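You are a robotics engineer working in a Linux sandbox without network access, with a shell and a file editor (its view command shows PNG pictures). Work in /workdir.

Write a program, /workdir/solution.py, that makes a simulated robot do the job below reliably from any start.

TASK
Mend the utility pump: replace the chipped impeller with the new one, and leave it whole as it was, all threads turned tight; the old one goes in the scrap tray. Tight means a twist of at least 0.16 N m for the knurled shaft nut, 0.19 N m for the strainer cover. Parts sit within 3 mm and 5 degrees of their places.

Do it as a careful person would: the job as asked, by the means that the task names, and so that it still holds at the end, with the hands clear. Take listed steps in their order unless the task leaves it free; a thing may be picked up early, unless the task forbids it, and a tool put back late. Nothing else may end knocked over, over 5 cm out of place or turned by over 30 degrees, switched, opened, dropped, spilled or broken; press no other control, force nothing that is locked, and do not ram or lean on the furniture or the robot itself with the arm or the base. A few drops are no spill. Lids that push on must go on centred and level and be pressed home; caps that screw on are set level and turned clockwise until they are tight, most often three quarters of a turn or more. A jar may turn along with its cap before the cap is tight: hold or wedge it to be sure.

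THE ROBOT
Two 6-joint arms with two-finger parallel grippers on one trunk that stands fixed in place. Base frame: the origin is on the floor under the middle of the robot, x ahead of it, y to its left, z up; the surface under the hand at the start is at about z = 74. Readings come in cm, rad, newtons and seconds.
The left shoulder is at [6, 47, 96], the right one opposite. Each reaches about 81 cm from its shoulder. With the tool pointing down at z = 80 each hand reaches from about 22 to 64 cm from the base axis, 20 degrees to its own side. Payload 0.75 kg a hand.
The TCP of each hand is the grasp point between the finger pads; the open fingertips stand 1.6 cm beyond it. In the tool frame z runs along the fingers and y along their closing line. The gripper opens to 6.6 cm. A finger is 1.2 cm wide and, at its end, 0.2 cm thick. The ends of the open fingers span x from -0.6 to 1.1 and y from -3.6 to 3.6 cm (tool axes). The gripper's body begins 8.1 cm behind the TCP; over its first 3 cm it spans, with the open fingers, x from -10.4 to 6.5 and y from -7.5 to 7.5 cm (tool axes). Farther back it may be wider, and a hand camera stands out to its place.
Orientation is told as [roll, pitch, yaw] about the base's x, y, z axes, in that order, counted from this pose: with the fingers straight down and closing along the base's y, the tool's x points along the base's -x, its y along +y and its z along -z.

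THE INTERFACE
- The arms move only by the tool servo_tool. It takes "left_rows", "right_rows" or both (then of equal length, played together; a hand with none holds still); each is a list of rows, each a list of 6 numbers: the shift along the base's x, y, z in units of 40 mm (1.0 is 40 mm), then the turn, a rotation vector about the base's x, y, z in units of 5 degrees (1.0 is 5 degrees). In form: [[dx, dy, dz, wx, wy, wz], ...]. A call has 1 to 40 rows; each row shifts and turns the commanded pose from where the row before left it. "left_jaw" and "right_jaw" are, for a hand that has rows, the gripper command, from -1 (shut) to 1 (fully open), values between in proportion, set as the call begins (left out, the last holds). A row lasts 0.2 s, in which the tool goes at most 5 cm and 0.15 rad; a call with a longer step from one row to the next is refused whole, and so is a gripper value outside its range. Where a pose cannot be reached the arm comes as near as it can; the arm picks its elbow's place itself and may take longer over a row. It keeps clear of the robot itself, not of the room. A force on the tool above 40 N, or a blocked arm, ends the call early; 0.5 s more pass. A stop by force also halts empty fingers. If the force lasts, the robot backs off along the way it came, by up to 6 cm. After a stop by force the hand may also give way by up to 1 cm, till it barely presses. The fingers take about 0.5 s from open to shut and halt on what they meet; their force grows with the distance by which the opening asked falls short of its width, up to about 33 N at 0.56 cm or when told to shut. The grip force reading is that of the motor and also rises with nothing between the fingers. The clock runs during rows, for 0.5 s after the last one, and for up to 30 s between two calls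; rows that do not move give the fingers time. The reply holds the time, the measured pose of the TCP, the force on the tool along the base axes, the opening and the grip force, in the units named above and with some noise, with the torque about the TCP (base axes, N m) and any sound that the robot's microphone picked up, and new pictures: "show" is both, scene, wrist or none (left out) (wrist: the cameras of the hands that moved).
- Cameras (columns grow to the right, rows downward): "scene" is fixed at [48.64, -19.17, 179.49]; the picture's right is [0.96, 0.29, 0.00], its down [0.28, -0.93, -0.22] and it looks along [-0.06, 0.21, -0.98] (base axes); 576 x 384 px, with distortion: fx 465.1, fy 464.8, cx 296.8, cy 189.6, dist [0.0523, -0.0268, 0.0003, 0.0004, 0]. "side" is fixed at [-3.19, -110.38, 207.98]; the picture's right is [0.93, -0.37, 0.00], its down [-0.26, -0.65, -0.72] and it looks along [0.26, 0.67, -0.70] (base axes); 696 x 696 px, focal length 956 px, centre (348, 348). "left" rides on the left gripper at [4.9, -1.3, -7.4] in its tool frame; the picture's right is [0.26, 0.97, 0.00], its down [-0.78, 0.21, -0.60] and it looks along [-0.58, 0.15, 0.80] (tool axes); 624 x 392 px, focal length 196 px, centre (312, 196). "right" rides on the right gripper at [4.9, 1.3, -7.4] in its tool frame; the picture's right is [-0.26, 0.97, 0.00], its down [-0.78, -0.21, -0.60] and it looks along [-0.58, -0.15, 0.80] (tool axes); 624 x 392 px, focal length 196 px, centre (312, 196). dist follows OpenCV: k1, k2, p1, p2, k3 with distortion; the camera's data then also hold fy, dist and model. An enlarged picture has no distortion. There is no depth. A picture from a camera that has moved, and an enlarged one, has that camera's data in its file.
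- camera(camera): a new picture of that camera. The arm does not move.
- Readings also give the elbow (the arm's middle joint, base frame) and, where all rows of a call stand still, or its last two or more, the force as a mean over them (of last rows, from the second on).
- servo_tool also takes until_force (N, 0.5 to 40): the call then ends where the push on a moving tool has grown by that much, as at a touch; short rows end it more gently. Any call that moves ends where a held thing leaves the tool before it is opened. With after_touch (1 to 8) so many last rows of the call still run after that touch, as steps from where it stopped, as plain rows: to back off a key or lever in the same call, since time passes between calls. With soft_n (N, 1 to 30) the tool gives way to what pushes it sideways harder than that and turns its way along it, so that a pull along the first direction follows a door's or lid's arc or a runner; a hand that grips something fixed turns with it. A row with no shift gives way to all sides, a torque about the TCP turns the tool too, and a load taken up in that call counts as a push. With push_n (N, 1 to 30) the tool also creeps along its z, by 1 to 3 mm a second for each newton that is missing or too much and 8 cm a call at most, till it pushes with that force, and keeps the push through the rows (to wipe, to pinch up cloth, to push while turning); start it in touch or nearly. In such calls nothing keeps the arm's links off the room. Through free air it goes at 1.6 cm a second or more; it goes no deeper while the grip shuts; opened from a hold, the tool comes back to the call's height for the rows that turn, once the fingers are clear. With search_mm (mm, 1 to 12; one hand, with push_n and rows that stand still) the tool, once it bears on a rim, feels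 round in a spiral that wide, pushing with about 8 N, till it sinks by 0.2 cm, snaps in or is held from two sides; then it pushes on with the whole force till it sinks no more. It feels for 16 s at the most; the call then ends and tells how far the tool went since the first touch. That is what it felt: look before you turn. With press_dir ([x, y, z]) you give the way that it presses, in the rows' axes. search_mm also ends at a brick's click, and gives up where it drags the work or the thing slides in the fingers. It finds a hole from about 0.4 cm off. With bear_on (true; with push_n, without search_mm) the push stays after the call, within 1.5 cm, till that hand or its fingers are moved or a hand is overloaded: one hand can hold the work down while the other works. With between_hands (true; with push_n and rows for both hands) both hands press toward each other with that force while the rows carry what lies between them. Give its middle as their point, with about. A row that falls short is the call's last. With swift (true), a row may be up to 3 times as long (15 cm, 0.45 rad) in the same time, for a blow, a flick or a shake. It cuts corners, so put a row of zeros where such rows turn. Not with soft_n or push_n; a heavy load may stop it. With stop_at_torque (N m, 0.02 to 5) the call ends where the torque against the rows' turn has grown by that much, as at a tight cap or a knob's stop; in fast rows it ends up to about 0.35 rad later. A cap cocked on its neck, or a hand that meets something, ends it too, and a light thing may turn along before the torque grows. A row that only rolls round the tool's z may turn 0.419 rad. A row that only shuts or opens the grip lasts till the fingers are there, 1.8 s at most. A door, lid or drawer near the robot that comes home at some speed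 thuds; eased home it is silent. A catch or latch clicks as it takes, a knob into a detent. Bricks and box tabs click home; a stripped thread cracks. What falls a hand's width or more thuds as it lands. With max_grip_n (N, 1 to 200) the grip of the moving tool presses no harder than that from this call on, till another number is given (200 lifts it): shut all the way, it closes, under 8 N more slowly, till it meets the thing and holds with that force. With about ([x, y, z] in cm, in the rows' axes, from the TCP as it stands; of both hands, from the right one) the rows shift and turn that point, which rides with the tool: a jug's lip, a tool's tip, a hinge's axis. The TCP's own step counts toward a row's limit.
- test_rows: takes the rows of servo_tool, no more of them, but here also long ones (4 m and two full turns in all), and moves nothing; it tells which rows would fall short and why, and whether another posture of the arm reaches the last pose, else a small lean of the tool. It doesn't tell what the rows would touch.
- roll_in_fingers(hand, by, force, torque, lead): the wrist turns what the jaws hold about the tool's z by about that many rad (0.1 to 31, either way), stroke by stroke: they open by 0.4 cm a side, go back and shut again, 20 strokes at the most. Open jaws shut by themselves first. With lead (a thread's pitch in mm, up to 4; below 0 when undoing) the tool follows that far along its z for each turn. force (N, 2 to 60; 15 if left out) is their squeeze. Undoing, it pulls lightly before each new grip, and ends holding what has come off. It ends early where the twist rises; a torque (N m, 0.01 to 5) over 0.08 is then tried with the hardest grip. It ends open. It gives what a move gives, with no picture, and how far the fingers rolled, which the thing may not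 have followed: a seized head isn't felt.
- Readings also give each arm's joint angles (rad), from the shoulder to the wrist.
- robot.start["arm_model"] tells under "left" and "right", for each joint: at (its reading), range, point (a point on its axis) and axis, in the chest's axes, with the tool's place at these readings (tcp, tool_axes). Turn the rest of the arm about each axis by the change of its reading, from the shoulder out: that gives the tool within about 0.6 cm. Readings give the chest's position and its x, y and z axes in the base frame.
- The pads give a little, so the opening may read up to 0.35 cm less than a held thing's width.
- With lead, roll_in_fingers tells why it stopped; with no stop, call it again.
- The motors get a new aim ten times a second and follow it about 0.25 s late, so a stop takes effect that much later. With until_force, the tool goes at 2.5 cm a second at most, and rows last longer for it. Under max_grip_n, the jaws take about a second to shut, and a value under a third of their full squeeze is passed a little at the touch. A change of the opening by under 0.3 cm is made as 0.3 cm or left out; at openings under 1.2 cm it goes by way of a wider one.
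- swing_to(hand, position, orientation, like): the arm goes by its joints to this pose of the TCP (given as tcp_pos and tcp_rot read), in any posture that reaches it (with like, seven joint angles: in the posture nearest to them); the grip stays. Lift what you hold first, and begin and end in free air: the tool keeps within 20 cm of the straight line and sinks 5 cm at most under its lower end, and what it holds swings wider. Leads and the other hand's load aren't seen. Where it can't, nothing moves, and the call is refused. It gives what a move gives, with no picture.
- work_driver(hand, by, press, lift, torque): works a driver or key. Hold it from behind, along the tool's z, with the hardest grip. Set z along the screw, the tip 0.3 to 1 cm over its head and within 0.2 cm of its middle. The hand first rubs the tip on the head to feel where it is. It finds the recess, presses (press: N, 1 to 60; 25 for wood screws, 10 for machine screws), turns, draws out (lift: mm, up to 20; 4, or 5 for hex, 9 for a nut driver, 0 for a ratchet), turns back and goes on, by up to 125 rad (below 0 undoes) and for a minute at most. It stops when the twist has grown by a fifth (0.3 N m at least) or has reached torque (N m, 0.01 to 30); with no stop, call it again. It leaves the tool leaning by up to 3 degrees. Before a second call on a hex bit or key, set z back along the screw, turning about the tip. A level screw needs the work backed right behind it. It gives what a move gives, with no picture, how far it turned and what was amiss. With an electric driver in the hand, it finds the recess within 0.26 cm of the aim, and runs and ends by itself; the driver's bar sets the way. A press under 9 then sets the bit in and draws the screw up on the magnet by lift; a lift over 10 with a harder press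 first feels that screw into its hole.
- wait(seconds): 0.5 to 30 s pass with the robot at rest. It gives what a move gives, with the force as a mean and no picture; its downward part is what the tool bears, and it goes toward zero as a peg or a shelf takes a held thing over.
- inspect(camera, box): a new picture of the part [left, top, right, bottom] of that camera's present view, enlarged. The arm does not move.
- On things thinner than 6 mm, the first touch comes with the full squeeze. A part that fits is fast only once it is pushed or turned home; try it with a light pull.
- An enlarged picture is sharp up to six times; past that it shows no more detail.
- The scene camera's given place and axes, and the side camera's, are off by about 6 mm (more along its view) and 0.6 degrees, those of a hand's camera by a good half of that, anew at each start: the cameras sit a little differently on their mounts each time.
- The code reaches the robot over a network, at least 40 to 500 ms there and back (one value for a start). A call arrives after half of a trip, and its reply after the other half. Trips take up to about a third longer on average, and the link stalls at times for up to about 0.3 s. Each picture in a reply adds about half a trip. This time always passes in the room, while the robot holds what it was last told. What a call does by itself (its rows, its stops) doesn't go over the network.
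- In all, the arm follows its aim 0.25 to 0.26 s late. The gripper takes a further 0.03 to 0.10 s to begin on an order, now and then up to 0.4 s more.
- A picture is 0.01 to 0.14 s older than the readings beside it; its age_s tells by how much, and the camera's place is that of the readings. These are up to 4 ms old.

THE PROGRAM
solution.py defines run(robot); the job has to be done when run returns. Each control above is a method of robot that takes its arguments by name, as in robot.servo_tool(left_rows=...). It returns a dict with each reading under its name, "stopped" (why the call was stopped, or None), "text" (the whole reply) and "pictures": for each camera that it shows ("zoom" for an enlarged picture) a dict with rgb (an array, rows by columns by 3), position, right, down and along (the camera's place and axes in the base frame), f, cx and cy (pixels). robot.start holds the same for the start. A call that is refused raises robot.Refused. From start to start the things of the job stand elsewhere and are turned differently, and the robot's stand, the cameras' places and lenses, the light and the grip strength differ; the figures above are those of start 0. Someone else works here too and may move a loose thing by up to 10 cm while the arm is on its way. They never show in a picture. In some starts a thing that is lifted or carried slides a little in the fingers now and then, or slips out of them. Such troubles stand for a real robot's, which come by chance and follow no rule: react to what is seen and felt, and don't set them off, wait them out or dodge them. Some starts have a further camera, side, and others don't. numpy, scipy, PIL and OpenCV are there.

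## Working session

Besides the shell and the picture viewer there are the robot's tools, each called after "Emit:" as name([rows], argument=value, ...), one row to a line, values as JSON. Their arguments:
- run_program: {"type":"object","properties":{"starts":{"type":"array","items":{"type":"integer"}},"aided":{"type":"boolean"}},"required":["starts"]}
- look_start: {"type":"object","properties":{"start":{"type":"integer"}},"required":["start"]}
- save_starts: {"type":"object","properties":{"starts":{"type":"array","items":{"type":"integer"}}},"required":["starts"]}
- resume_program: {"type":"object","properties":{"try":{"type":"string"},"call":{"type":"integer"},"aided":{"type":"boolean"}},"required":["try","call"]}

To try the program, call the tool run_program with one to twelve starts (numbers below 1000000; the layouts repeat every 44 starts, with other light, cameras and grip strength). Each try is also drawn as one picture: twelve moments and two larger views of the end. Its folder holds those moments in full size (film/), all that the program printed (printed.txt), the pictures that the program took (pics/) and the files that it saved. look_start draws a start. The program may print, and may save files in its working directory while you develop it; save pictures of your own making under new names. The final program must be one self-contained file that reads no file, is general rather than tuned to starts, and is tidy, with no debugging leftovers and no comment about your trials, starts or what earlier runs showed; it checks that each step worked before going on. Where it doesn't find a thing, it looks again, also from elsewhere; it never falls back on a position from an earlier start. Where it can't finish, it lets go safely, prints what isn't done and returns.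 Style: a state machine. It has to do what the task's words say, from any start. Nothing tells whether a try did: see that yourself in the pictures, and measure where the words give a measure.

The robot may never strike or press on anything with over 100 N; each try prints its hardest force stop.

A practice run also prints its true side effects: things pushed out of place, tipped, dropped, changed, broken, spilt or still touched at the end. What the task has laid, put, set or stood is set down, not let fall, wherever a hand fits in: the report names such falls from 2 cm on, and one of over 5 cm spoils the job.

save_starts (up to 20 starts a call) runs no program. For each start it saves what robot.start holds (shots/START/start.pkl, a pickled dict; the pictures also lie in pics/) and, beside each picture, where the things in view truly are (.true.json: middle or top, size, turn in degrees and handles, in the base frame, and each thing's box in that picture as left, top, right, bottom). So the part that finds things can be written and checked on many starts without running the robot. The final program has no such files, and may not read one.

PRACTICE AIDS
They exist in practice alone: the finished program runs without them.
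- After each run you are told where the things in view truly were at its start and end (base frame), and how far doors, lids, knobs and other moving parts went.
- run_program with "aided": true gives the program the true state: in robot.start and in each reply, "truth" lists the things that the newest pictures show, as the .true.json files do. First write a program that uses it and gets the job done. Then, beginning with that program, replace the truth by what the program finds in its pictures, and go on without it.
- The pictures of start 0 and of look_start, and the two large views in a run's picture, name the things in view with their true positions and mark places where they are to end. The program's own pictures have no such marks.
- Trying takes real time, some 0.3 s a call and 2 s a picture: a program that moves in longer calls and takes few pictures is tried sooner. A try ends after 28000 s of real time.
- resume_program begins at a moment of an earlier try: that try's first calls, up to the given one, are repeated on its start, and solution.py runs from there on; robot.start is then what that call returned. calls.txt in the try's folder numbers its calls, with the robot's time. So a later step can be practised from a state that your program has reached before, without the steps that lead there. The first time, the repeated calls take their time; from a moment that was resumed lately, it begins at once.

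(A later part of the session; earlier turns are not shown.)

```bash
cd /workdir; cat src/e_hand.py
```

```text
# ---------------------------------------------------------------- cameras and hands

PAD_DEPTH = 1.0         # how far beyond the TCP the pads take a part
STROKE = 5.48           # the wrist's turn between two grips
ROWS = 40               # in one call
ROOMY = 2.0             # reach to spare on the way from place to place
DEAD_BAND = np.array([0.4, 0.4, 0.7])       # how far from its command a free hand may come to rest


class Setback(Exception):
    """A step didn't work."""


class Dropped(Setback):
    def __init__(self, part, place):
        super().__init__(f"the {part.name} has left the fingers")
        self.part, self.place = part, place


def tool_pose(p, yaw, lean=(0, 0, 0)):
    """The pose of a tool that points down, is turned by yaw and then leant by a rotation vector."""
    return Pose(p, turn(np.array(lean, float)) @ spin(yaw) @ DOWN)


def pad_point(part):
    return np.array([part.ahead, 0.04, PAD_DEPTH])


def grasp_pose(part, foot, yaw, lean=0.0):
    """The tool's pose round a part that stands at foot; it leans back about the fingers' closing line."""
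    R = spin(yaw) @ turn([0, -lean, 0]) @ DOWN
    return Pose(foot + UP * (part.pinch + 0.4 * np.sin(lean)) - R @ pad_point(part), R)


def gripper_points(opening):
    """Points on the outside of the fingers, the body and the camera, in the tool's frame."""
    fingers = [(0.3 + x * (0.55 + 0.25 * d), opening / 2 + 0.25 + 0.46 * d, FINGER_TIP - d)
               for d in (0, 1, 2.5, 4, 6) for x in (-1, 0, 1)]
    body = [(x, y, -8.1) for x, y in ((2.3, 7.5), (-2.3, 7.5), (0, 7.5), (-3, 4), (-7, 2.9), (-10.4, 2.9), (-10.4, 0))]
    half = np.array(fingers + body + [(6.5, 0, -6.2), (6.2, 2.8, -6.2), (3.5, 3.5, -6.2)])
    return np.r_[half, half * [1, -1, 1]]


def clearance(points, posts):
    """How far points stay from upright posts, given as rows of x, y, radius and top."""
    across = np.linalg.norm(points[..., None, :2] - posts[:, :2], axis=-1) - posts[:, 2]
    return np.maximum(across, points[..., None, 2] - posts[:, 3]).min(axis=(-1, -2))


class Link:
    """The robot, with its newest readings."""

    def __init__(self, robot):
        self.robot, self.start, self.readings = robot, robot.start, dict(robot.start)

    def call(self, control, **arguments):
        reply = getattr(self.robot, control)(**arguments)
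        self.readings.update(reply)
        return reply


class Camera:
    def __init__(self, link, name):
        self.link, self.name = link, name

    def placed(self, picture):
        return View(picture)

    def zoom(self, box):
        return self.link.call("inspect", camera=self.name, box=[int(round(b)) for b in box])["pictures"]["zoom"]

    def view(self, points=None):
        """A new picture; given points, it is enlarged as far as it holds them."""
        if points is not None:
            whole = self.placed(self.link.start["pictures"][self.name])
            frame, u = np.array([whole.width, whole.height]), np.clip(whole.pixels(points), 0, [whole.width, whole.height])
            reach = frame * max((np.ptp(u, axis=0) / frame).max() / 2, 1 / 12)
            if reach[0] < 0.45 * frame[0]:
                middle = np.clip((u.min(0) + u.max(0)) / 2, reach, frame - reach)
                return self.placed(self.zoom([*(middle - reach), *(middle + reach)]))
        return self.placed(self.link.call("camera", camera=self.name)["pictures"][self.name])


class Hand(Camera):
    """One arm. Poses are true ones: the readings are corrected by what the hand's camera sees of the board."""

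    def __init__(self, link, side):
        super().__init__(link, side)
        model = link.start["arm_model"][side]
        chest = Pose(link.start["chest position"], np.array(link.start["chest axes"]).T)
        self.shoulder, elbow, wrist = chest(np.array(model["point"])[[1, 3, 5]])
        self.upper_arm, self.forearm = size(elbow - self.shoulder), size(wrist - elbow)
        self.droop = np.arccos(unit(elbow - self.shoulder)[2]) + model["range"][1][1] - model["at"][1] - 0.03
        self.length = size(chest(model["tcp"]) - wrist)
        self.home = tool_pose(self.shoulder + [24, 0, 8], 0)
        self.mount, self.calibrated = nominal_mount(side), False
        self.offset, self.twist, self.lost = np.zeros(3), np.eye(3), True
        self.aim, self.adrift = self.read, False        # the commanded pose; a pushing call shifts it unseen
        self.load, self.grip = None, None               # the part in the fingers and its pose in the tool's frame

    def value(self, name):
        return self.link.readings[f"{self.name}_{name}"]

    @property
    def read(self):
        return Pose(self.value("tcp_pos"), Rotation.from_euler("xyz", self.value("tcp_rot")).as_matrix() @ DOWN)

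    @property
    def pose(self):
        return self.as_true(self.read)

    @property
    def opening(self):
        return self.value("gripper_width")

    def as_true(self, pose):
        return Pose(pose.p + self.offset, self.twist @ pose.R)

    def as_read(self, pose):
        return Pose(pose.p - self.offset, self.twist.T @ pose.R)

    # ---- seeing

    def placed(self, picture):
        view = View(picture, self.pose @ self.mount)
        for hull in finger_hulls(self.opening):
            view.hide(self.pose(hull))
        return view

    def calibrate(self):
        width, height = self.link.start["pictures"][self.name]["rgb"].shape[1::-1]
        mount = find_mount(self.zoom([0.34 * width, 0.27 * height, 0.66 * width, 0.59 * height]), self.name, self.opening)
        self.mount, self.calibrated = mount or self.mount, mount is not None

    def locate(self, board):
        """Corrects the hand's pose by the board's outline, if enough of it is in sight."""
        view = self.view()
        if self.load:
            view.hide(self.load.hull(self.pose @ self.grip, 0.2))
        fit = fit_board(view, board, self.pose.p, self.lost)
        if np.sum(fit.agree >= 8) < (3 if self.lost else 2) or fit.count < (60 if self.lost else 35):
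            return False
        true = board @ fit.pose.inv() @ self.pose
        self.offset, self.twist, self.lost = true.p - self.read.p, true.R @ self.read.R.T, False
        return True

    def lookout(self, point, R, distance):
        """The tool pose with these axes from which a point is seen well clear of the fingers."""
        return self.eased(Pose(point - R @ self.mount(distance * np.array([0, -0.47, 0.88])), R), spare=ROOMY)

    # ---- reach

    def heading(self, p):
        """The yaw that the tool has at p with its last joint in the middle."""
        return float(np.arctan2(*(p - self.shoulder)[1::-1]))

    def split(self, pose):
        """A tool pose's yaw, as the last joint can reach it, and its lean."""
        lean = swing(-UP, pose.R[:, 2])
        heading = self.heading(pose.p)
        return heading + wrap(Pose(R=turn(-lean) @ pose.R @ DOWN).yaw - heading), lean

    def slack(self, pose):
        """How many cm of reach the arm has to spare at this pose; the upper arm can droop only so far."""
        read = self.as_read(pose)
        wrist = read.p - self.length * read.R[:, 2] - self.shoulder
        out, up = size(wrist[:2]), wrist[2]
        pitch = min(np.arctan2(out, up), self.droop)
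        return self.forearm - np.hypot(out - self.upper_arm * np.sin(pitch), up - self.upper_arm * np.cos(pitch))

    def eased(self, pose, point=(0, 0, 0), spare=1.1):
        """The pose, leant about a point of the tool toward the shoulder as far as the arm needs to reach it.

        An arm that has once been stretched fully can't be relied on to bend again, hence the reach to spare.
        """
        axis = np.cross(UP, unit((self.shoulder - pose.p) * [1, 1, 0]))
        for _ in range(8):
            short = spare - self.slack(pose)
            if short < 0.02:
                break
            pose = pose.moved(rotation=axis * min(short / self.length, 0.1), pivot=pose(point))
        return pose

    def eased_aim(self, aim, spare):
        return self.as_read(self.eased(self.as_true(aim), spare=spare))

    def placing(self, foot, yaw):
        """The tool's pose that has the load stand level at foot, turned by yaw."""
        return self.eased(Pose(foot, spin(yaw)) @ self.grip.inv(), self.grip.p)

    def load_yaw(self, yaw):
        """The yaw of the level load when the tool has this one."""
        R = self.grip.R.T
        return yaw - Pose(R=turn(-swing(-UP, R[:, 2])) @ R @ DOWN).yaw

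    def outline(self):
        points = gripper_points(self.opening)
        return np.r_[points, self.load.hull(self.grip)] if self.load else points

    # ---- moving

    def follow(self, aims, rest=0, opening=None, **options):
        """Runs through commanded poses, one a row; gives why the robot stopped early, if it did."""
        path = [self.aim, *(self.eased_aim(aim, 0.8) for aim in aims)]
        path += path[-1:] * rest
        rows = [[*((b.p - a.p) / 4), *(rotvec(b.R @ a.R.T) / (5 * DEG))] for a, b in zip(path, path[1:])]
        if opening is not None:
            options[f"{self.name}_jaw"] = float(np.clip(opening / 3.3 - 1, -1, 1))
        for first in range(0, len(rows), ROWS):
            z, last = self.read.p[2], min(first + ROWS, len(rows))
            reply = self.link.call("servo_tool", **{f"{self.name}_rows": rows[first:last]}, **options)
            self.aim, stopped = path[last], reply["stopped"]
            if "push_n" in options:
                self.aim, self.adrift = self.aim.raised(self.read.p[2] - z), True
            cut = re.search(r"(?:stopped in|out of reach.*?) row (\d+)", reply["text"])
            if stopped or cut:
                k = min(first + int(cut[1]), last) if cut else last
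                self.aim = self.read if "measured" in (stopped or "") else self.reached(path[k - 1], path[k])
                self.aim = self.aim if stopped else Pose(self.read.p, self.aim.R)
                return stopped
        return None

    def reached(self, a, b):
        """The pose on a row's line that lies nearest to the measured one."""
        row = np.r_[b.p - a.p, 20 * rotvec(b.R @ a.R.T)]
        got = np.r_[self.read.p - a.p, 20 * rotvec(self.read.R @ a.R.T)]
        row *= got @ row / max(row @ row, 1e-9)
        return a.moved(row[:3], row[3:] / 20)

    def way(self, a, b, step):
        """Poses from a to b, at most step cm apart, that keep the last joint within its range."""
        (yaw0, lean0), (yaw1, lean1) = self.split(a), self.split(b)
        n = int(max(size(b.p - a.p) / step, (abs(yaw1 - yaw0) + size(lean1 - lean0)) / 0.13)) + 1
        return [tool_pose(a.p + s * (b.p - a.p), yaw0 + s * (yaw1 - yaw0), lean0 + s * (lean1 - lean0))
                for s in np.arange(1, n + 1) / n]

    def go(self, target, step=3.0, **options):
        """Moves through free air, where the measured pose tells about where the command lies."""
        if self.adrift:
            self.aim, self.adrift = Pose(self.read.p, self.aim.R), False
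        stopped = self.follow(self.way(self.aim, self.as_read(target), step), 1, **options)
        self.aim = Pose(self.read.p + np.clip(self.aim.p - self.read.p, -DEAD_BAND, DEAD_BAND), self.aim.R)
        return stopped

    def nudge(self, shift=(0, 0, 0), rotation=(0, 0, 0), step=0.4, spare=0.0):
        return self.follow(self.way(self.aim, self.eased_aim(self.aim.moved(shift, rotation), spare), step), 1)

    def rise(self, height, step=1.0):
        """Goes straight up, however far below the hand its command lay."""
        goal = self.pose.p + UP * height
        for _ in range(4):
            shift = goal - self.pose.p
            if shift[2] > 0.6:
                self.nudge([*(0.5 * shift[:2]), shift[2] + 0.4], step=step, spare=ROOMY)
                self.check_load()

    def level(self, target, angle=0.9 * DEG):
        """Leads the soft wrist into the target's orientation."""
        for _ in range(5):
            rotation = rotvec(target.R @ self.pose.R.T)
            if size(rotation) > angle:
                self.nudge(rotation=0.8 * rotation)

    def settle(self, target, point, across=0.1, along=0.18):
        """Leads a point of the tool to its target by adding what the soft arm falls short to the command.

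        The joints stick and slip, so the tolerance widens from step to step, up to twice the given one.
        """
        lag, moved = self.aim.p - self.read.p, 1.0
        for k in range(20):
            shift, strain = target(point) - self.pose(point), self.aim.p - self.read.p - lag
            strained = size(strain[:2]) > 1.2 or abs(strain[2]) > 2.2
            widening = 2 if strained else np.clip(0.5 + k / 6, 1, 2)
            if size(shift[:2]) < widening * across and abs(shift[2]) < widening * along:
                return True
            if strained:
                break
            dz = 0.0
            if abs(shift[2]) > 0.7 * along and (size(shift[:2]) < 0.3 or shift[2] < -2.2 or shift[2] > 0):
                dz = np.clip(0.7 * shift[2] + 0.12 * np.sign(shift[2]) * (moved < 0.02), -1.2, 1.2)
            z = self.pose.p[2]
            self.nudge([*(0.8 * shift[:2]), dz])
            moved = abs(self.pose.p[2] - z) if dz else 1.0
        return False

    def lower(self, foot, first=0.0, until=-1.0):
        """Steers the load down toward foot until it rests or is only until cm above it; gives its height there.

        first is how much higher it may meet something. The joints follow truly only while they keep moving
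        one way, so the hand never pauses to correct sideways.
        """
        idle, friction = 0.0, [3.5]
        for _ in range(40):
            shift, z = foot - self.pose(self.grip.p), self.pose.p[2]
            if -shift[2] < until:
                break
            dz = np.clip(0.4 * (-shift[2] - first), 0.3, 1.2)
            self.nudge([*(0.7 * shift[:2] * (idle < 0.1)), -dz])
            self.check_load()
            sunk, force = z - self.pose.p[2], self.value("ft_force")[2]
            idle, friction = (0.0, friction + [force]) if sunk > 0.6 * dz else (idle + dz - sunk, friction)
            if idle > 0.1 and force > np.median(friction) + 5.5 or idle > 2.4:
                self.nudge(UP * 0.3 * idle)
                break
        return self.pose(self.grip.p)[2] - foot[2]

    def roll(self, angle, rise=0.0, step=0.25, rest=1, **options):
        """Turns the last joint, counter-clockwise from above, and rises by so many cm meanwhile."""
        n, axis = int(abs(angle) / step) + 1, -self.aim.R[:, 2]
        aims = [self.aim.moved(UP * rise * s, axis * angle * s) for s in np.arange(1, n + 1) / n]
        try:
            return self.follow(aims, rest, **options)
        except self.link.robot.Refused:
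            if step < 0.15:
                raise
            return self.roll(angle, rise, 0.14, rest, **options)

    def roll_to(self, yaw, **options):
        return self.roll(yaw - self.split(self.pose)[0], **options)

    def wiggle(self, force):
        """Turns the load to and fro while pulling it up with this force, or pressing it down with a negative one."""
        pivot = self.aim(self.grip.p)
        aims = [self.aim.moved(rotation=UP * 4.5 * DEG * np.sin(k * np.pi / 4), pivot=pivot) for k in range(1, 17)]
        self.follow(aims, 1, push_n=abs(force), press_dir=[0, 0, np.sign(force)])
        self.check_load()

    def comes_away(self):
        """Whether the load follows a light pull."""
        z = self.pose.p[2]
        for rest in (3, 7):
            self.follow([self.eased_aim(self.aim, 1.4)], rest, push_n=3, press_dir=[0, 0, 1])
            if self.pose.p[2] - z > 0.45:
                return True
        return False

    def twist_step(self):
        """Turns a little clockwise and gives the torque against it."""
        self.roll(-2.2 * DEG, rest=2)
        return self.value("moment")[2]

    # ---- holding

    def grab(self, part, pose):
        """Shuts the fingers on a part that stands at pose, and tells whether they have it."""
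        grip = self.pose.inv() @ pose
        self.follow([], 3, opening=0)
        if abs(self.opening - part.width) > 0.2:
            self.follow([], 3, opening=part.gape)
            return False
        self.load, self.grip = part, grip.moved([0, pad_point(part)[1] - grip([0, 0, part.pinch])[1], 0])
        return True

    def let_go(self, gape, rise=2.0):
        self.load = None
        if self.adrift:
            self.aim, self.adrift = Pose(self.read.p, self.aim.R), False
        top = self.aim.raised(rise + max(self.read.p[2] - self.aim.p[2], 0))
        self.follow([self.aim] * 3 + self.way(self.aim, top, 1.0), 1, opening=gape)

    def check_load(self):
        if self.load and self.opening < self.load.width - 0.7:
            part, self.load = self.load, None
            raise Dropped(part, self.pose(self.grip.p))
```

```bash
cd /workdir; cat src/f_bench.py
```

```text
# ---------------------------------------------------------------- the bench: what is where, and moving things about

LEANS = np.array([0, 10, 20, 30, 38]) * DEG
TRUNK_RADIUS = 20.5


class Bench:
    def __init__(self, robot):
        self.link = Link(robot)
        self.hands = [Hand(self.link, side) for side in ("left", "right")]
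        self.cameras = [Camera(self.link, name) for name in ("scene", "side") if name in robot.start["pictures"]]
        self.worker = self.scrapper = None          # the hands that reach the pump and the tray
        self.board = self.pump = None
        self.mounted = {OLD, NUT, COVER}
        self.places = {}                            # where each loose thing was last seen
        self.uneven = []                            # spots of the board where nothing can be set down
        self.vanes = {}                             # how whole each pair of an impeller's vanes looks

    def holder(self, part):
        return next((hand for hand in self.hands if hand.load is part), None)

    def taker(self, part):
        return self.scrapper if part is OLD else self.worker

    def height(self, pose):
        return pose.p[2] - self.pump.p[2]

    # ---- room to move

    def posts(self, but=None):
        """The pump and the loose things as upright posts."""
        x, y, z = self.pump.p
        posts = [(x, y, 7.2, BOARD_Z + 2.2), (x, y, 5.7, z + 0.4), (*self.pump([7, 0, 0])[:2], 2.2, z),
                 (x, y, COVER.radius, z + COVER.height) if COVER in self.mounted else (x, y, 3.6, z + SHAFT_TOP + 0.3)]
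        return np.array(posts + [(*pose.p[:2], thing.radius, pose.p[2] + thing.height)
                                 for thing, pose in self.places.items()
                                 if thing is not but and thing not in self.mounted and not self.holder(thing)])

    def surroundings(self, part, foot):
        """The posts that count for a grasp at foot; beyond the board's far edge something tall may stand."""
        fence = [(*self.board([BOARD_HALF[0] + 500 + gap, 0, 0])[:2], 500, top) for gap, top in ((2, 80), (4.5, 86), (6.5, 102))]
        return np.r_[self.posts(part)[4 if foot[2] > self.pump.p[2] - 1 else 0:], fence]

    def merit(self, hand, tool, part, posts):
        """The least of the room round the open gripper, the wrist's room from the trunk and the reach to spare, up to 2 cm."""
        berth = size(tool([0, 0, -hand.length])[:2]) - TRUNK_RADIUS
        return min(clearance(tool(gripper_points(part.gape)), posts), berth, hand.slack(tool) - 0.5, 2.0)

    def cleared(self, hand, poses, floor):
        """By how much these poses have to be raised to keep the hand clear of things and above a floor."""
        points = np.array([pose(hand.outline()) for pose in poses])
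        rise = max(floor - points[..., 2].min(), 0.0)
        while clearance(points + UP * rise, self.posts()).min() < 2.0:
            rise += 0.5
        return rise

    def travel(self, hand, target, **options):
        """Goes up as far as needed, across and down."""
        here, stops = hand.pose, []
        if size((target.p - here.p)[:2]) > 1.5 or size(rotvec(target.R @ here.R.T)) > 10 * DEG:
            low = min(here.p[2], target.p[2])
            ends = [pose.raised(low - pose.p[2]) for pose in (here, target)]
            safe = low + 0.6 + self.cleared(hand, ends[:1] + hand.way(*ends, 3.0), BOARD_Z + COVER.height + 1.5)
            stops = [hand.eased(pose.raised(safe - pose.p[2]), spare=ROOMY) for pose in (here, target) if safe - pose.p[2] > 0.9]
        for stop in stops + [target]:
            for _ in range(2):
                stopped = hand.go(stop, **options)
                hand.check_load()
                if stopped:
                    raise Setback(f"the {hand.name} hand was stopped on its way")
                if size(stop.p - hand.pose.p) < 1.4:
                    break

    def send_home(self, *hands):
        for hand in hands:
            if size(hand.pose.p - hand.home.p) > 5:
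                self.travel(hand, hand.home)

    def bring(self, hand, target, **options):
        """Takes one hand to work, with the other out of its way."""
        self.send_home(*(other for other in self.hands if other is not hand))
        self.travel(hand, target, **options)

    def look_from(self, hand, point, R, distance=22.0):
        pose = hand.lookout(point, R, distance)
        pose = hand.eased(pose.raised(self.cleared(hand, [pose], BOARD_Z + 6)), spare=ROOMY)
        self.bring(hand, pose, opening=None if hand.load else 6.6)

    # ---- looking

    def support(self, view, thing, foot):
        """Where along the line of sight the thing stands: on the board or beside it."""
        face = foot + UP * thing.face
        on_board = np.all(np.abs(self.board.inv()(view.on_plane(face, BOARD_Z + thing.face))[:2]) < BOARD_HALF)
        return view.on_plane(face, (BOARD_Z if on_board and thing is not TRAY else TABLE_Z) + thing.face) - UP * thing.face

    def search(self, camera, thing, centre, half, fitter=fit_thing):
        """Looks for a thing on the level of centre and notes where it is; gives whether it was there."""
        view = camera.view(centre + lattice(half + thing.radius, half + thing.radius, *np.eye(3)[:2]))
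        for foot in likely_places(view, thing, centre, half):
            guess = Pose(foot if foot[2] > BOARD_Z + 5 else self.support(view, thing, foot))
            if self.examine(camera, thing, guess, 3.0 if thing is TRAY else 0.3 + 0.3 * thing.radius, 1.5, fitter):
                return True
        return False

    def examine(self, camera, thing, guess, doubt, depth=0.5, fitter=fit_thing):
        """Looks closely at a thing and notes where it is; gives whether it was there."""
        view = camera.view(thing.hull(guess, doubt + 0.4))
        load = getattr(camera, "load", None)
        if load:
            view.hide(load.hull(camera.pose @ camera.grip, 0.2))
        fit = fitter(view, thing, guess, doubt, depth)
        if camera in self.cameras:              # from afar, a thing's size tells its distance poorly
            fit.pose = Pose(view.on_plane(fit.pose.p + UP * thing.face, guess.p[2] + thing.face) - UP * thing.face, fit.pose.R)
        slid = doubt > 2 and np.any(fit.agree < 0.25 * fit.seen - 1)        # a box's fit may slide along two of its sides
        if fit.share < 0.52 or fit.count < (20 if doubt > 1 else 14) or slid or not is_like(view, thing, fit):
            return False
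        if thing is NUT and (fit.share < 0.6 or self.is_hub(fit.pose.p)):
            return False
        self.note(thing, fit)
        return True

    def is_hub(self, place):
        """Whether an impeller stands here; its hub looks much like the nut."""
        hubs = [self.pump([0, 0, OLD.seat])] + [self.places[part].p for part in (OLD, NEW) if part in self.places]
        return any(size((place - hub)[:2]) < 1.3 and place[2] < hub[2] + 1.75 for hub in hubs)

    def note(self, thing, fit):
        self.places[thing] = fit.pose if fit.pose.tilt > 5 * DEG else Pose(fit.pose.p, spin(fit.pose.yaw))
        if thing.shape is impeller_shape:
            self.vanes[thing] = (fit.agree[:6] / np.maximum(fit.seen[:6], 1)).reshape(2, 3).min(0)

    def lose(self, part, place):
        """Notes where a part that slipped out of the fingers will have come down."""
        if part not in self.mounted:
            on_pump = size((place - self.pump.p)[:2]) < FLANGE_RADIUS + 0.5 and place[2] > self.pump.p[2]
            self.places[part] = Pose([*place[:2], self.pump.p[2] + 1.5 if on_pump else BOARD_Z])

    def overlook(self, thing, centre):
        """Looks for a thing with the fixed cameras, ever wider, and then with the hands' from along the board."""
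        self.send_home(*self.hands)
        for camera in self.cameras:
            if any(self.search(camera, thing, centre, half) for half in (15, 30, 60)):
                return
        for y in (0, -20, 20, -40, 40):
            point = np.array([*self.board([0, y, 0])[:2], centre[2]])
            hand = min(self.hands, key=lambda hand: size(point - hand.shoulder))
            self.look_from(hand, point + UP * 8, spin(hand.heading(point)) @ DOWN)
            if self.search(hand, thing, point, 25):
                return
        raise Setback(f"the {thing.name} is nowhere to be seen")

    def find(self, part):
        """Brings a hand over a loose part and sees where it now is: on the bench or on the pump, level or tilted."""
        for attempt in range(3):
            if attempt == 2:
                self.overlook(part, np.array([*self.places[part].p[:2], BOARD_Z]))
            _, hand, tool = self.own_grasp(part) if self.own_grasp(part)[0] > 0.6 else self.any_grasp(part)
            place = self.places[part].p
            self.look_from(hand, place, spin(hand.heading(place) + 1.6) @ DOWN if attempt == 1 else tool.R)
            hand.locate(self.board)
            levels = [(np.array([*place[:2], BOARD_Z]), 14)]
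            if size((place - self.pump.p)[:2]) < 10:
                levels.insert(0 if place[2] > BOARD_Z + 5 else 1, (self.pump([0, 0, 1.5]), 6))
            if any(self.search(hand, part, *level, fitter) for fitter in (fit_thing, fit_tilted) for level in levels):
                return
        raise Setback(f"the {part.name} can't be seen from close by")

    def see_load(self, hand, view):
        """Measures how the load sits in the fingers; it may have slid or pivoted there."""
        part, guess = hand.load, hand.pose @ hand.grip
        fits = []
        for angle in np.array([0, 12, -12, 25, -25]) * DEG:
            start = guess.moved(rotation=hand.pose.R[:, 1] * angle, pivot=hand.pose(pad_point(part)))
            fits.append(fit_thing(view, part, start, 0.6, 0.6, 6 * DEG))
            if fits[-1].share > 0.62:
                break
        fit = max(fits, key=lambda fit: fit.share)
        if fit.share < 0.4:
            hand.follow([], 3)
            hand.check_load()
            raise Setback(f"the {part.name} can't be made out in the fingers")
        hand.grip = hand.pose.inv() @ fit.pose
        return fit.pose

    def feel(self, hand):
        hand.check_load()
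        self.see_load(hand, hand.view(hand.load.hull(hand.pose @ hand.grip, 1.2)))

    def sight(self, part):
        """Measures the pump, and a part on it or in the hand above it, in one picture; gives the part's pose."""
        hand = self.worker
        guess = hand.pose @ hand.grip if hand.load else self.places[part]
        view = hand.view(np.r_[self.pump(arc(FLANGE_RADIUS + 0.6, 0, 12)[0]), part.hull(guess, 0.8)])
        if hand.load:
            pose = self.see_load(hand, view)
        else:
            fit = fit_thing(view, part, Pose(guess.p, spin(guess.yaw)), 0.7)
            if fit.share < 0.42:
                raise Setback(f"the {part.name} isn't to be seen on the pump")
            self.note(part, fit)
            pose = fit.pose
        view.hide(part.hull(pose, 0.1))
        fit = fit_pump(view, self.pump, 0.7)
        if fit.count < 20 or fit.share < 0.4:
            raise Setback("the pump's flange can't be made out")
        self.pump = Pose(fit.pose.p, spin(fit.pose.yaw))
        if part is NUT and not hand.load:       # its size tells its distance less well than the shaft's axis does
            ray, off = pose([0, 0, part.height]) - view.pose.p, self.pump.p - pose.p
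            pose = self.places[part] = Pose(pose.p + ray * (off[:2] @ ray[:2]) / (ray[:2] @ ray[:2]))
        return pose

    # ---- choosing grasps and spots

    def grasp_yaws(self, hand, part, pose):
        """The tool's yaws to choose from, each with its drawback. An impeller is taken by two vane tips."""
        heading = hand.heading(pose.p)
        if part.shape is not impeller_shape:
            return [(heading + turned, 0.2 * abs(turned)) for turned in np.arange(-150, 151, 30) * DEG]
        whole = self.vanes.get(part, np.ones(3))
        turns = [(wrap(pose.yaw + (60 * k - 91) * DEG - heading), whole.max() - whole[k % 3]) for k in range(6)]
        return [(heading + turned, 0.2 * abs(turned) + flaw) for turned, flaw in turns if abs(turned) < 2.7]

    def best_grasp(self, part, pose, hands, leans):
        """The merit, hand and tool pose of the best way to take a part that stands at pose."""
        posts, options = self.surroundings(part, pose.p), []
        for hand, lean in itertools.product(hands, leans):
            for yaw, drawback in self.grasp_yaws(hand, part, pose):
                tool = grasp_pose(part, pose.p, yaw, lean).moved(rotation=swing(UP, pose.R[:, 2]), pivot=pose.p)
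                merit, slope = self.merit(hand, tool, part, posts), abs(tool.R[2, 1])
                drawback += lean + 3 * slope + (merit < 0.6) + (hand is not self.taker(part))
                options.append((merit - drawback, merit, hand, tool))
        return max(options, key=lambda option: option[0])[1:]

    def tray_lean(self):
        """How far the tool has to lean to reach into the tray; some lean also keeps its body back from what stands there."""
        hand, foot = self.scrapper, self.places[TRAY].p
        leans = np.arange(15, 41, 5) * DEG
        return next((lean for lean in leans if hand.slack(grasp_pose(OLD, foot, hand.heading(foot), lean)) > 2), leans[-1])

    def own_grasp(self, part, pose=None):
        """The best grasp with which the part can go straight to where it belongs."""
        leans = [0.0] if part.thread else LEANS if part is NEW else [self.tray_lean()]
        return self.best_grasp(part, pose or self.places[part], [self.taker(part)], leans)

    def any_grasp(self, part):
        return self.best_grasp(part, self.places[part], self.hands, LEANS)

    def free_spot(self, hand):
        """The foot and yaw at which to set the load down, so that it can be taken from there to where it belongs."""
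        part, options = hand.load, []
        posts = self.surroundings(part, self.board.p)
        taken = np.r_[posts, [(*spot[:2], 3.8, 100) for spot in self.uneven]]
        end = np.sign(self.board.inv()(self.worker.shoulder)[1])
        for spot in lattice(24, 2, *np.eye(3)[:2]):
            foot = self.board(spot)
            room = clearance(foot[None], taken) - part.radius
            if np.any(np.abs(spot[:2]) > BOARD_HALF - max(part.radius + 0.6, 3.4)) or room < 1.0:
                continue
            liking = 0.1 * min(room, 6) + (0.04 * min(end * spot[1], 20) - 0.03 * abs(spot[0] + 2) if part.thread else 0)
            for turned in np.arange(-90, 91, 30) * DEG:
                yaw = hand.load_yaw(hand.heading(foot) + turned)
                tool = hand.placing(foot, yaw)
                score = liking - 0.2 * abs(turned) - (7 + 3 * abs(turned)) * (tool @ hand.grip).tilt
                if hand.slack(tool) > 0.7:
                    options.append((score, min(clearance(tool(gripper_points(part.gape)), posts), 2.0), foot, yaw))
        best = (-np.inf, None, None)
        for score, merit, foot, yaw in sorted(options, key=lambda option: -option[0] - option[1]):
            if score + merit <= best[0]:
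                break
            taking = self.own_grasp(part, Pose(foot, spin(yaw)))[0]
            if taking < 0.8 and hand is not self.taker(part):       # second best: the taker can move it on from there
                taking, score = self.best_grasp(part, Pose(foot, spin(yaw)), [self.taker(part)], LEANS)[0], score - 3
            merit = min(merit, taking)
            if merit > 0.8 and score + merit > best[0]:
                best = (score + merit, foot, yaw)
        if best[1] is None:
            raise Setback(f"there is no room to set the {part.name} down")
        return best[1:]

    # ---- picking up and setting down

    def pick(self, hand, part, tool):
        """Takes a part that was just found, with about this tool pose, and lifts it a little."""
        grip = tool.inv() @ self.places[part]
        period = part.period if part.shape is impeller_shape else 1e-9

        def target():
            turned = self.places[part].yaw - (tool @ grip).yaw
            pose = self.places[part] @ Pose(R=spin(wrap(turned, period) - turned))
            return hand.eased(pose @ grip.inv(), pad_point(part))

        self.bring(hand, target().raised(4.5), opening=part.gape)
        hand.level(target())
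        for above in (1.6, 0.0):
            if not any(self.examine(hand, part, self.places[part], 0.8, 0.5, fitter) for fitter in (fit_thing, fit_tilted)):
                raise Setback(f"the {part.name} isn't where it was")
            hand.level(target(), 2 * DEG)
            settled = hand.settle(target().raised(above), pad_point(part), along=0.5 if above else 0.18)
        if not (settled and hand.grab(part, self.places[part])):
            hand.let_go(part.gape, 5.0)
            raise Setback(f"the fingers didn't get the {part.name}")
        hand.rise(3.5)
        self.feel(hand)

    def set_down(self, hand, foot, yaw):
        """Lowers the load onto foot from above it, and lets go once it rests there."""
        part = hand.load
        self.travel(hand, hand.placing(foot + UP * 3.5, yaw))
        self.feel(hand)
        target = hand.placing(foot, yaw)
        hand.level(target, 1.5 * DEG)
        first = part.radius * np.sin((target @ hand.grip).tilt)
        if hand.lower(foot, first + 0.3) > first + 0.9:
            self.uneven.append(foot)
            hand.rise(3.5)
            raise Setback(f"something is in the way of the {part.name}")
        self.places[part] = Pose([*hand.pose(hand.grip.p)[:2], foot[2]], spin((hand.pose @ hand.grip).yaw))
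        hand.let_go(part.gape, 4.0)
```

```bash
cd /workdir; cat src/g_job.py
```

```text
# ---------------------------------------------------------------- the job

class Job(Bench):
    """The actions of the states. Each returns when it has checked that its step is done, or raises Setback."""

    def __init__(self, robot):
        super().__init__(robot)
        self.hexagon = None         # the yaw of the shaft's hexagon on the pump
        self.setbacks = Counter()

    def survey(self, _):
        for hand in self.hands:
            hand.go(hand.home, opening=6.6)
        self.board = self._board()
        self.pump = self.board @ Pose(FLANGE)
        for hand in self.hands:
            self._acquaint(hand)
        self.overlook(COVER, self.pump.p)
        self.pump = Pose([*self.places[COVER].p[:2], self.pump.p[2]], self.pump.R)
        self.overlook(NEW, self.board.p)
        self.uneven = [self.places[NEW].p]
        self.overlook(TRAY, np.array([*self.board.p[:2], TABLE_Z]))
        self.scrapper = min(self.hands, key=lambda hand: size(self.places[TRAY].p - hand.shoulder))
        self.worker = max(self.hands, key=lambda hand: hand.slack(grasp_pose(COVER, self.pump.p, 0)) + 2 * (hand is self.scrapper))

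    def _board(self):
        for camera in self.cameras:
            fit = find_board(camera.view())
            if fit.share > 0.6 and np.sum(fit.agree > 15) >= 3:
                return fit.pose
        for hand in self.hands:
            hand.go(tool_pose([24, 0.25 * hand.shoulder[1], 108], 0))
            fit = find_board(hand.view())
            hand.go(hand.home)
            if fit.share > 0.4 and np.sum(fit.agree > 10) >= 3:
                return fit.pose
        raise Setback("the board is nowhere to be seen")

    def _acquaint(self, hand):
        """Finds where the hand's camera sits on it, and then where the hand truly is."""
        side, hand.lost = np.sign(hand.shoulder[1]), True
        for x, y, yaw in ((-10, 20, 0), (-8, 16, -0.5), (-12, 24, 0.5), (-6, 12, -1.0)):
            self.bring(hand, hand.eased(tool_pose(self.board([x, side * y, 26]), side * yaw)))
            if not hand.calibrated:
                hand.calibrate()
            if hand.locate(self.board) and hand.calibrated:
                return
        raise Setback(f"the {hand.name} hand can't get its bearings")

    def look_again(self):
        """Finds the board and both hands anew, in case one of them isn't where it was thought to be."""
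        for hand in self.hands:
            if hand.load in self.mounted:
                hand.let_go(hand.load.gape, 3.0)
        self.send_home(*self.hands)
        moved = self._board() @ self.board.inv()
        self.board, self.pump = moved @ self.board, moved @ self.pump
        self.places = {thing: pose if thing is TRAY else moved @ pose for thing, pose in self.places.items()}
        self.uneven = [moved(spot) for spot in self.uneven]
        for hand in self.hands:
            self._acquaint(hand)

    # ---- work on the pump

    def _come_over(self, part, yaw):
        """Brings the open hand over a part on the pump and looks at it."""
        hand = self.worker
        if hand.load:
            hand.let_go(part.gape)
        if part not in self.places:
            self.places[part] = self.pump @ Pose([0, 0, part.seat])
        hover = hand.eased(grasp_pose(part, self.places[part].p + UP * 3.5, yaw), pad_point(part))
        self.bring(hand, hover, opening=part.gape)
        hand.locate(self.board)
        hand.level(hover)
        self.sight(part)

    def _take_hold(self, part, yaw):
        """Grips a part on the pump from just above it; gives the height of its foot."""
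        hand = self.worker
        for _ in range(3):
            pose = self.sight(part)
            target = hand.eased(grasp_pose(part, pose.p, yaw), pad_point(part), 1.1 if part.thread else 2.4)
            hand.level(target, 2 * DEG)
            if hand.settle(target, pad_point(part), 0.12, 0.2) and hand.grab(part, pose):
                return self.height(pose)
            hand.let_go(part.gape)
        raise Setback(f"the fingers didn't get the {part.name} on the pump")

    def _wind_back(self, part, yaw):
        self.worker.let_go(part.gape)
        self.worker.roll_to(yaw, step=0.4)

    def _lift_off(self, part):
        hand = self.worker
        self.mounted.discard(part)
        hand.rise(SHAFT_TOP + 2.2 - self.height(hand.pose @ hand.grip), step=0.5)

    def _offer(self, part, yaw, first, touch, across):
        """Brings the load over the pump and lowers it until it rests; gives its pose in the pump's frame.

        At the height first it has to be within across cm of the axis; at the height touch it should come to rest.
        """
        hand = self.worker
        self.bring(hand, hand.placing(self.pump([0, 0, first + 3.2]), yaw))
        hand.locate(self.board)
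        self.feel(hand)
        for _ in range(4):
            target = hand.placing(self.pump([0, 0, first + 2.7]), yaw)
            hand.level(target)
            hand.settle(target, hand.grip.p, 0.25, 0.4)
            self.sight(part)
            hand.lower(self.pump([0, 0, first]), until=1.3)
            self.sight(part)
            hand.lower(self.pump([0, 0, first]), until=0.4)
            if size((hand.pose(hand.grip.p) - self.pump.p)[:2]) < across:
                break
        hand.lower(self.pump([0, 0, touch]), first - touch)
        pose = self.sight(part)
        return self.pump.inv() @ pose

    def _back_off(self, part, why):
        self._lift_off(part)
        raise Setback(f"the {part.name} {why}")

    def unscrew(self, part):
        hand, thread = self.worker, part.thread
        yaw = hand.heading(self.pump.p) - STROKE / 2
        rise = thread.lead * STROKE / (2 * np.pi)
        self._come_over(part, yaw)
        for _ in range(int((thread.mouth - part.seat) / rise) + 6):
            height = self._take_hold(part, yaw) + rise
            hand.roll(STROKE, rise)
            if height > thread.mouth - 0.18 and hand.opening > part.width - 0.3 and hand.comes_away():
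                return self._lift_off(part)
            self.places[part] = self.places[part].raised(rise)
            self._wind_back(part, yaw)
        raise Setback(f"the {part.name} doesn't come loose")

    def pull(self, part):
        """Works the tight impeller up its hexagon by turning it to and fro."""
        hand = self.worker
        self._come_over(part, hand.heading(self.pump.p))
        if self.hexagon is None:
            self.hexagon = self.places[part].yaw - self.pump.yaw
        yaw = min(self.grasp_yaws(hand, part, self.places[part]), key=lambda option: option[1])[0]
        hand.roll_to(yaw)
        height = self._take_hold(part, yaw)
        start = hand.pose.p[2]
        for k in range(20):
            hand.wiggle(min(5 + k / 3, 8))
            risen = hand.pose.p[2] - start
            self.places[part] = Pose(self.pump([0, 0, min(height + risen, HEX_TOP)]), self.places[part].R)
            if height + risen > HEX_TOP + 0.3 and self.height(self.sight(part)) > HEX_TOP + 0.15:
                return self._lift_off(part)
            if hand.opening < part.width - 0.25:
                break
        raise Setback(f"the {part.name} still sits on the shaft")

    def slip_on(self, part):
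        """Threads the impeller over the shaft and starts it on the hexagon."""
        hand = self.worker
        yaw = hand.load_yaw(hand.heading(self.pump.p))
        yaw += wrap(self.pump.yaw + self.hexagon - yaw, part.period)
        if self._offer(part, yaw, SHAFT_TOP, HEX_TOP, 0.2).p[2] > HEX_TOP + 0.6:
            self._back_off(part, "rests on the shaft")
        for k in range(8):
            hand.wiggle(-5 - k / 2)
            pose = self.sight(part)
            if self.height(pose) < HEX_TOP - 0.3:
                self.mounted.add(part)
                self.places[part] = pose
                return
        self._back_off(part, "doesn't go onto the hexagon")

    def press_home(self, part):
        hand = self.worker
        if not hand.load:
            self._come_over(part, hand.split(hand.pose)[0])
            yaw = min(self.grasp_yaws(hand, part, self.places[part]), key=lambda option: option[1])[0]
            hand.roll_to(yaw)
            self._take_hold(part, yaw)
        height = HEX_TOP
        for k in range(10):
            hand.wiggle(-min(8 + 1.5 * k, 18))
            before, height = height, self.height(self.sight(part))
            if height < part.seat + 0.15 and before - height < 0.07 or hand.opening < part.width - 0.2:
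                break
        self.places[part] = Pose(self.pump([0, 0, part.seat]), spin(self.pump.yaw + self.hexagon))
        hand.nudge(UP * 0.5)
        for _ in range(6):
            askew = self._askew(self.sight(part))
            if abs(askew) < 1.0 * DEG:
                break
            hand.nudge(rotation=-UP * np.clip(askew, -3 * DEG, 3 * DEG))
        hand.let_go(part.gape, 3.0)
        pose = self.sight(part)
        if self.height(pose) > part.seat + 0.17 or abs(self._askew(pose)) > 2.5 * DEG:
            raise Setback(f"the {part.name} isn't home yet")

    def _askew(self, impeller):
        """How far the impeller is turned in its play on the hexagon, allowing for the nut to drag it clockwise a little."""
        return wrap(impeller.yaw - self.pump.yaw - self.hexagon - 1.5 * DEG, NEW.period)

    def start_thread(self, part):
        """Sets the part on its thread, gives it a first turn and tries it with a light pull."""
        hand, thread = self.worker, part.thread
        yaw = hand.heading(self.pump.p) + STROKE / 2
        pose = self._offer(part, hand.load_yaw(yaw), thread.rim, thread.mouth, 0.6 * thread.play)
        if size(pose.p[:2]) > thread.play or pose.p[2] > thread.mouth + 0.3 or pose.tilt > 5 * DEG:
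            self._back_off(part, "doesn't enter its thread")
        start = hand.split(hand.pose)[0]
        if hand.roll_to(yaw - STROKE, step=0.2, push_n=3, stop_at_torque=0.15):
            hand.check_load()
            hand.roll_to(start)
            if hand.comes_away():
                self._back_off(part, "binds on its thread")
        elif hand.comes_away():
            self._back_off(part, "hasn't caught its thread")
        self.mounted.add(part)
        self.places[part] = Pose(self.pump([0, 0, thread.mouth - 0.8 * thread.lead]))
        self._wind_back(part, yaw)

    def tighten(self, part):
        hand, thread = self.worker, part.thread
        yaw = hand.heading(self.pump.p) + STROKE / 2
        rise = thread.lead * STROKE / (2 * np.pi)
        self._come_over(part, yaw)
        stopped = False
        for _ in range(int((thread.mouth - part.seat) / rise) + 8):
            friction = self._wrist_friction() if stopped else None
            left = self._take_hold(part, yaw - 10 * DEG * bool(stopped)) - part.seat
            if stopped and left < 0.2 and self._snug(part, friction):
                return hand.let_go(part.gape, 3.0)
            step = 0.14 if left > 0.25 else 0.09
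            angle = min(hand.split(hand.pose)[0] - yaw + STROKE, (ROWS - 0.5) * step)       # one call, one baseline for the torque
            stopped = hand.roll(-angle, -rise * angle / STROKE, step, rest=0, stop_at_torque=0.1)
            stopped = stopped or left < 0.04 or hand.opening < part.width - 0.2
            self._wind_back(part, yaw)
        raise Setback(f"the {part.name} doesn't get tight")

    def _wrist_friction(self):
        """The torque reading of the empty hand while it turns in small steps."""
        return np.mean([self.worker.twist_step() for _ in range(5)][1:])

    def _snug(self, part, friction):
        """Turns on in small steps until the twist is felt to be enough; False if it doesn't rise that far.

        The readings are noisy: the fewer of them there are, the further they have to lie above the mark.
        The pads slip over the knurl's corners and bite on its flats, so a falling twist is no reason to stop.
        """
        twists = []
        for k in range(25):
            twists.append(self.worker.twist_step() - friction)
            if any(np.mean(twists[-n:]) > part.thread.twist + 0.2 / n for n in range(1, len(twists) + 1)):
                return True
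            if k >= 11 and np.mean(twists[-12:]) < 0.05:
                break
        return False

    # ---- carrying

    def park(self, part):
        """Leaves the part standing free on the board, where the hand that needs it next can take it."""
        if not self.holder(part):
            self.find(part)
            if self.own_grasp(part)[0] > 0.6 and self.places[part].p[2] < BOARD_Z + 5:
                return
            merit, hand, tool = self.any_grasp(part)
            if merit < -0.2:
                raise Setback(f"no hand can get at the {part.name}")
            self.pick(hand, part, tool)
        hand = self.holder(part)
        foot, yaw = self.free_spot(hand)
        self.travel(hand, hand.placing(foot + UP * 12, yaw))
        hand.locate(self.board)
        self.set_down(hand, foot, yaw)

    def fetch(self, part):
        """Has the part in the hand that is to put it in place, in a grip that will do for that."""
        hand = self.taker(part)
        if self.holder(part):
            self.feel(self.holder(part))
        else:
            self.find(part)
            merit, _, tool = self.own_grasp(part)
            if merit > 0.6:
                self.pick(hand, part, tool)
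        if hand.load is not part or not self._well_held(hand):
            raise Setback(f"the {part.name} has to be taken anew")

    def _well_held(self, hand):
        part = hand.load
        pad = hand.grip.inv()(pad_point(part)) - UP * part.pinch
        if part is OLD:
            foot = self.places[TRAY].p
            return pad[2] > -0.9 and (hand.placing(foot, hand.load_yaw(hand.heading(foot))) @ hand.grip).tilt < 12 * DEG
        straight = -hand.grip.R[2, 2] > np.cos((7 if part.thread else 40) * DEG)
        return straight and size(pad[:2]) < 0.5 and abs(pad[2]) < 0.55 and abs(hand.opening - part.width) < 0.2

    def _over(self, point):
        hand = self.scrapper
        return hand.placing(point, hand.load_yaw(hand.heading(point)))

    def _gate(self):
        """A point from which the way to the tray leads straight away from the shoulder."""
        shoulder = self.scrapper.shoulder
        return np.array([*(shoulder + 30 * unit((self.places[TRAY].p - shoulder) * [1, 1, 0]))[:2], BOARD_Z + 10])

    def scrap(self, part):
        hand = self.scrapper
        for again in (False, True):
            if again:
                self.travel(hand, self._over(self._gate()))
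                self.overlook(TRAY, self.places[TRAY].p)
            self.bring(hand, self._over(self._gate()))
            self.look_from(hand, self.places[TRAY].p, self._over(self.places[TRAY].p).R, 30.0)
            if self.search(hand, TRAY, self.places[TRAY].p, 13):
                break
        else:
            raise Setback("the scrap tray can't be seen from close by")
        self.travel(hand, self._over(self.places[TRAY]([0, 0, TRAY.height + 4])))
        if not self.examine(hand, TRAY, self.places[TRAY], 1.0):
            raise Setback("the scrap tray isn't where it was")
        floor = self.places[TRAY]([0, 0, TRAY_FLOOR])
        self.set_down(hand, floor, hand.load_yaw(hand.heading(floor)))

    def check_tray(self, part):
        hand, floor = self.scrapper, self.places[TRAY]([0, 0, TRAY_FLOOR])
        if self.holder(part) or size((self.places[part].p - floor)[:2]) > 12:
            raise Setback(f"the {part.name} hasn't got to the tray")
        self.look_from(hand, floor, hand.pose.R)
        self.examine(hand, TRAY, self.places[TRAY], 1.0)
        seen = self.examine(hand, part, self.places[part], 1.2) or self.search(hand, part, floor, 8, fit_tilted)
        self.travel(hand, tool_pose(self._gate() + UP * 10, hand.heading(floor)))
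        place = self.places[TRAY].inv()(self.places[part].p)
        if not seen or np.abs(place[:2]).max() > 4.2 or place[2] > TRAY.height - 0.5:
            raise Setback(f"the {part.name} isn't seen in the tray")

    def withdraw(self, _):
        self.send_home(*self.hands)

    def give_up(self):
        """Sets down what a hand still holds, on a free spot or else right below it, and clears both hands."""
        for hand, attempt in itertools.product(self.hands, range(4)):
            try:
                if hand.load and hand.load not in self.mounted:
                    if attempt < 2:
                        self.park(hand.load)
                    else:
                        hand.lower(np.array([*hand.pose(hand.grip.p)[:2], TABLE_Z]), 18)
                if hand.load:
                    hand.let_go(hand.load.gape, 5.0)
                if self.pump:
                    self.send_home(hand)
            except Exception as setback:
                print(f"While giving up: {setback}.")


STATES = {
    # state:            action, its part, the next state, the state after a setback
    "survey":           (Job.survey, None, "unscrew cover", "survey"),
    "unscrew cover":    (Job.unscrew, COVER, "park cover", "unscrew cover"),
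    "park cover":       (Job.park, COVER, "unscrew nut", "park cover"),
    "unscrew nut":      (Job.unscrew, NUT, "park nut", "unscrew nut"),
    "park nut":         (Job.park, NUT, "pull old", "park nut"),
    "pull old":         (Job.pull, OLD, "pass old on", "pull old"),
    "pass old on":      (Job.park, OLD, "fetch old", "pass old on"),
    "fetch old":        (Job.fetch, OLD, "scrap old", "pass old on"),
    "scrap old":        (Job.scrap, OLD, "check tray", "check tray"),
    "check tray":       (Job.check_tray, OLD, "fetch new", "fetch old"),
    "fetch new":        (Job.fetch, NEW, "slip new on", "re-lay new"),
    "re-lay new":       (Job.park, NEW, "fetch new", "re-lay new"),
    "slip new on":      (Job.slip_on, NEW, "press new home", "fetch new"),
    "press new home":   (Job.press_home, NEW, "fetch nut", "press new home"),
    "fetch nut":        (Job.fetch, NUT, "start nut", "re-lay nut"),
    "re-lay nut":       (Job.park, NUT, "fetch nut", "re-lay nut"),
    "start nut":        (Job.start_thread, NUT, "tighten nut", "fetch nut"),
    "tighten nut":      (Job.tighten, NUT, "fetch cover", "tighten nut"),
    "fetch cover":      (Job.fetch, COVER, "start cover", "re-lay cover"),
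    "re-lay cover":     (Job.park, COVER, "fetch cover", "re-lay cover"),
    "start cover":      (Job.start_thread, COVER, "tighten cover", "fetch cover"),
    "tighten cover":    (Job.tighten, COVER, "withdraw", "tighten cover"),
    "withdraw":         (Job.withdraw, None, "done", "withdraw"),
}
PATIENCE = 6            # setbacks in one state


def step(job, state):
    """Runs one state and gives the next."""
    action, part, after, instead = STATES[state]
    try:
        if job.setbacks[state] in (2, 4) and state != "survey":
            job.look_again()
        action(job, part)
    except Exception as setback:        # a refused call or any other fault counts as a setback, too
        print(f"{state}: {setback}.")
        job.setbacks[state] += 1
        if isinstance(setback, Dropped):
            job.lose(setback.part, setback.place)
        if action in (Job.unscrew, Job.pull) and part not in job.mounted:
            return after
        return instead if job.setbacks[state] < PATIENCE else "give up"
    return after


def run(robot):
    job, state = Job(robot), "survey"
    while state not in ("done", "give up"):
        last, state = state, step(job, state)
    if state == "done":
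        print("The new impeller is in, nut and cover are tight, and the old impeller lies in the scrap tray.")
        return
    job.give_up()
    undone = []
    while last != "withdraw":
        undone.append(last)
        last = STATES[last][2]
    print("Not done:", ", ".join(undone or ["withdraw"]) + ".")
```

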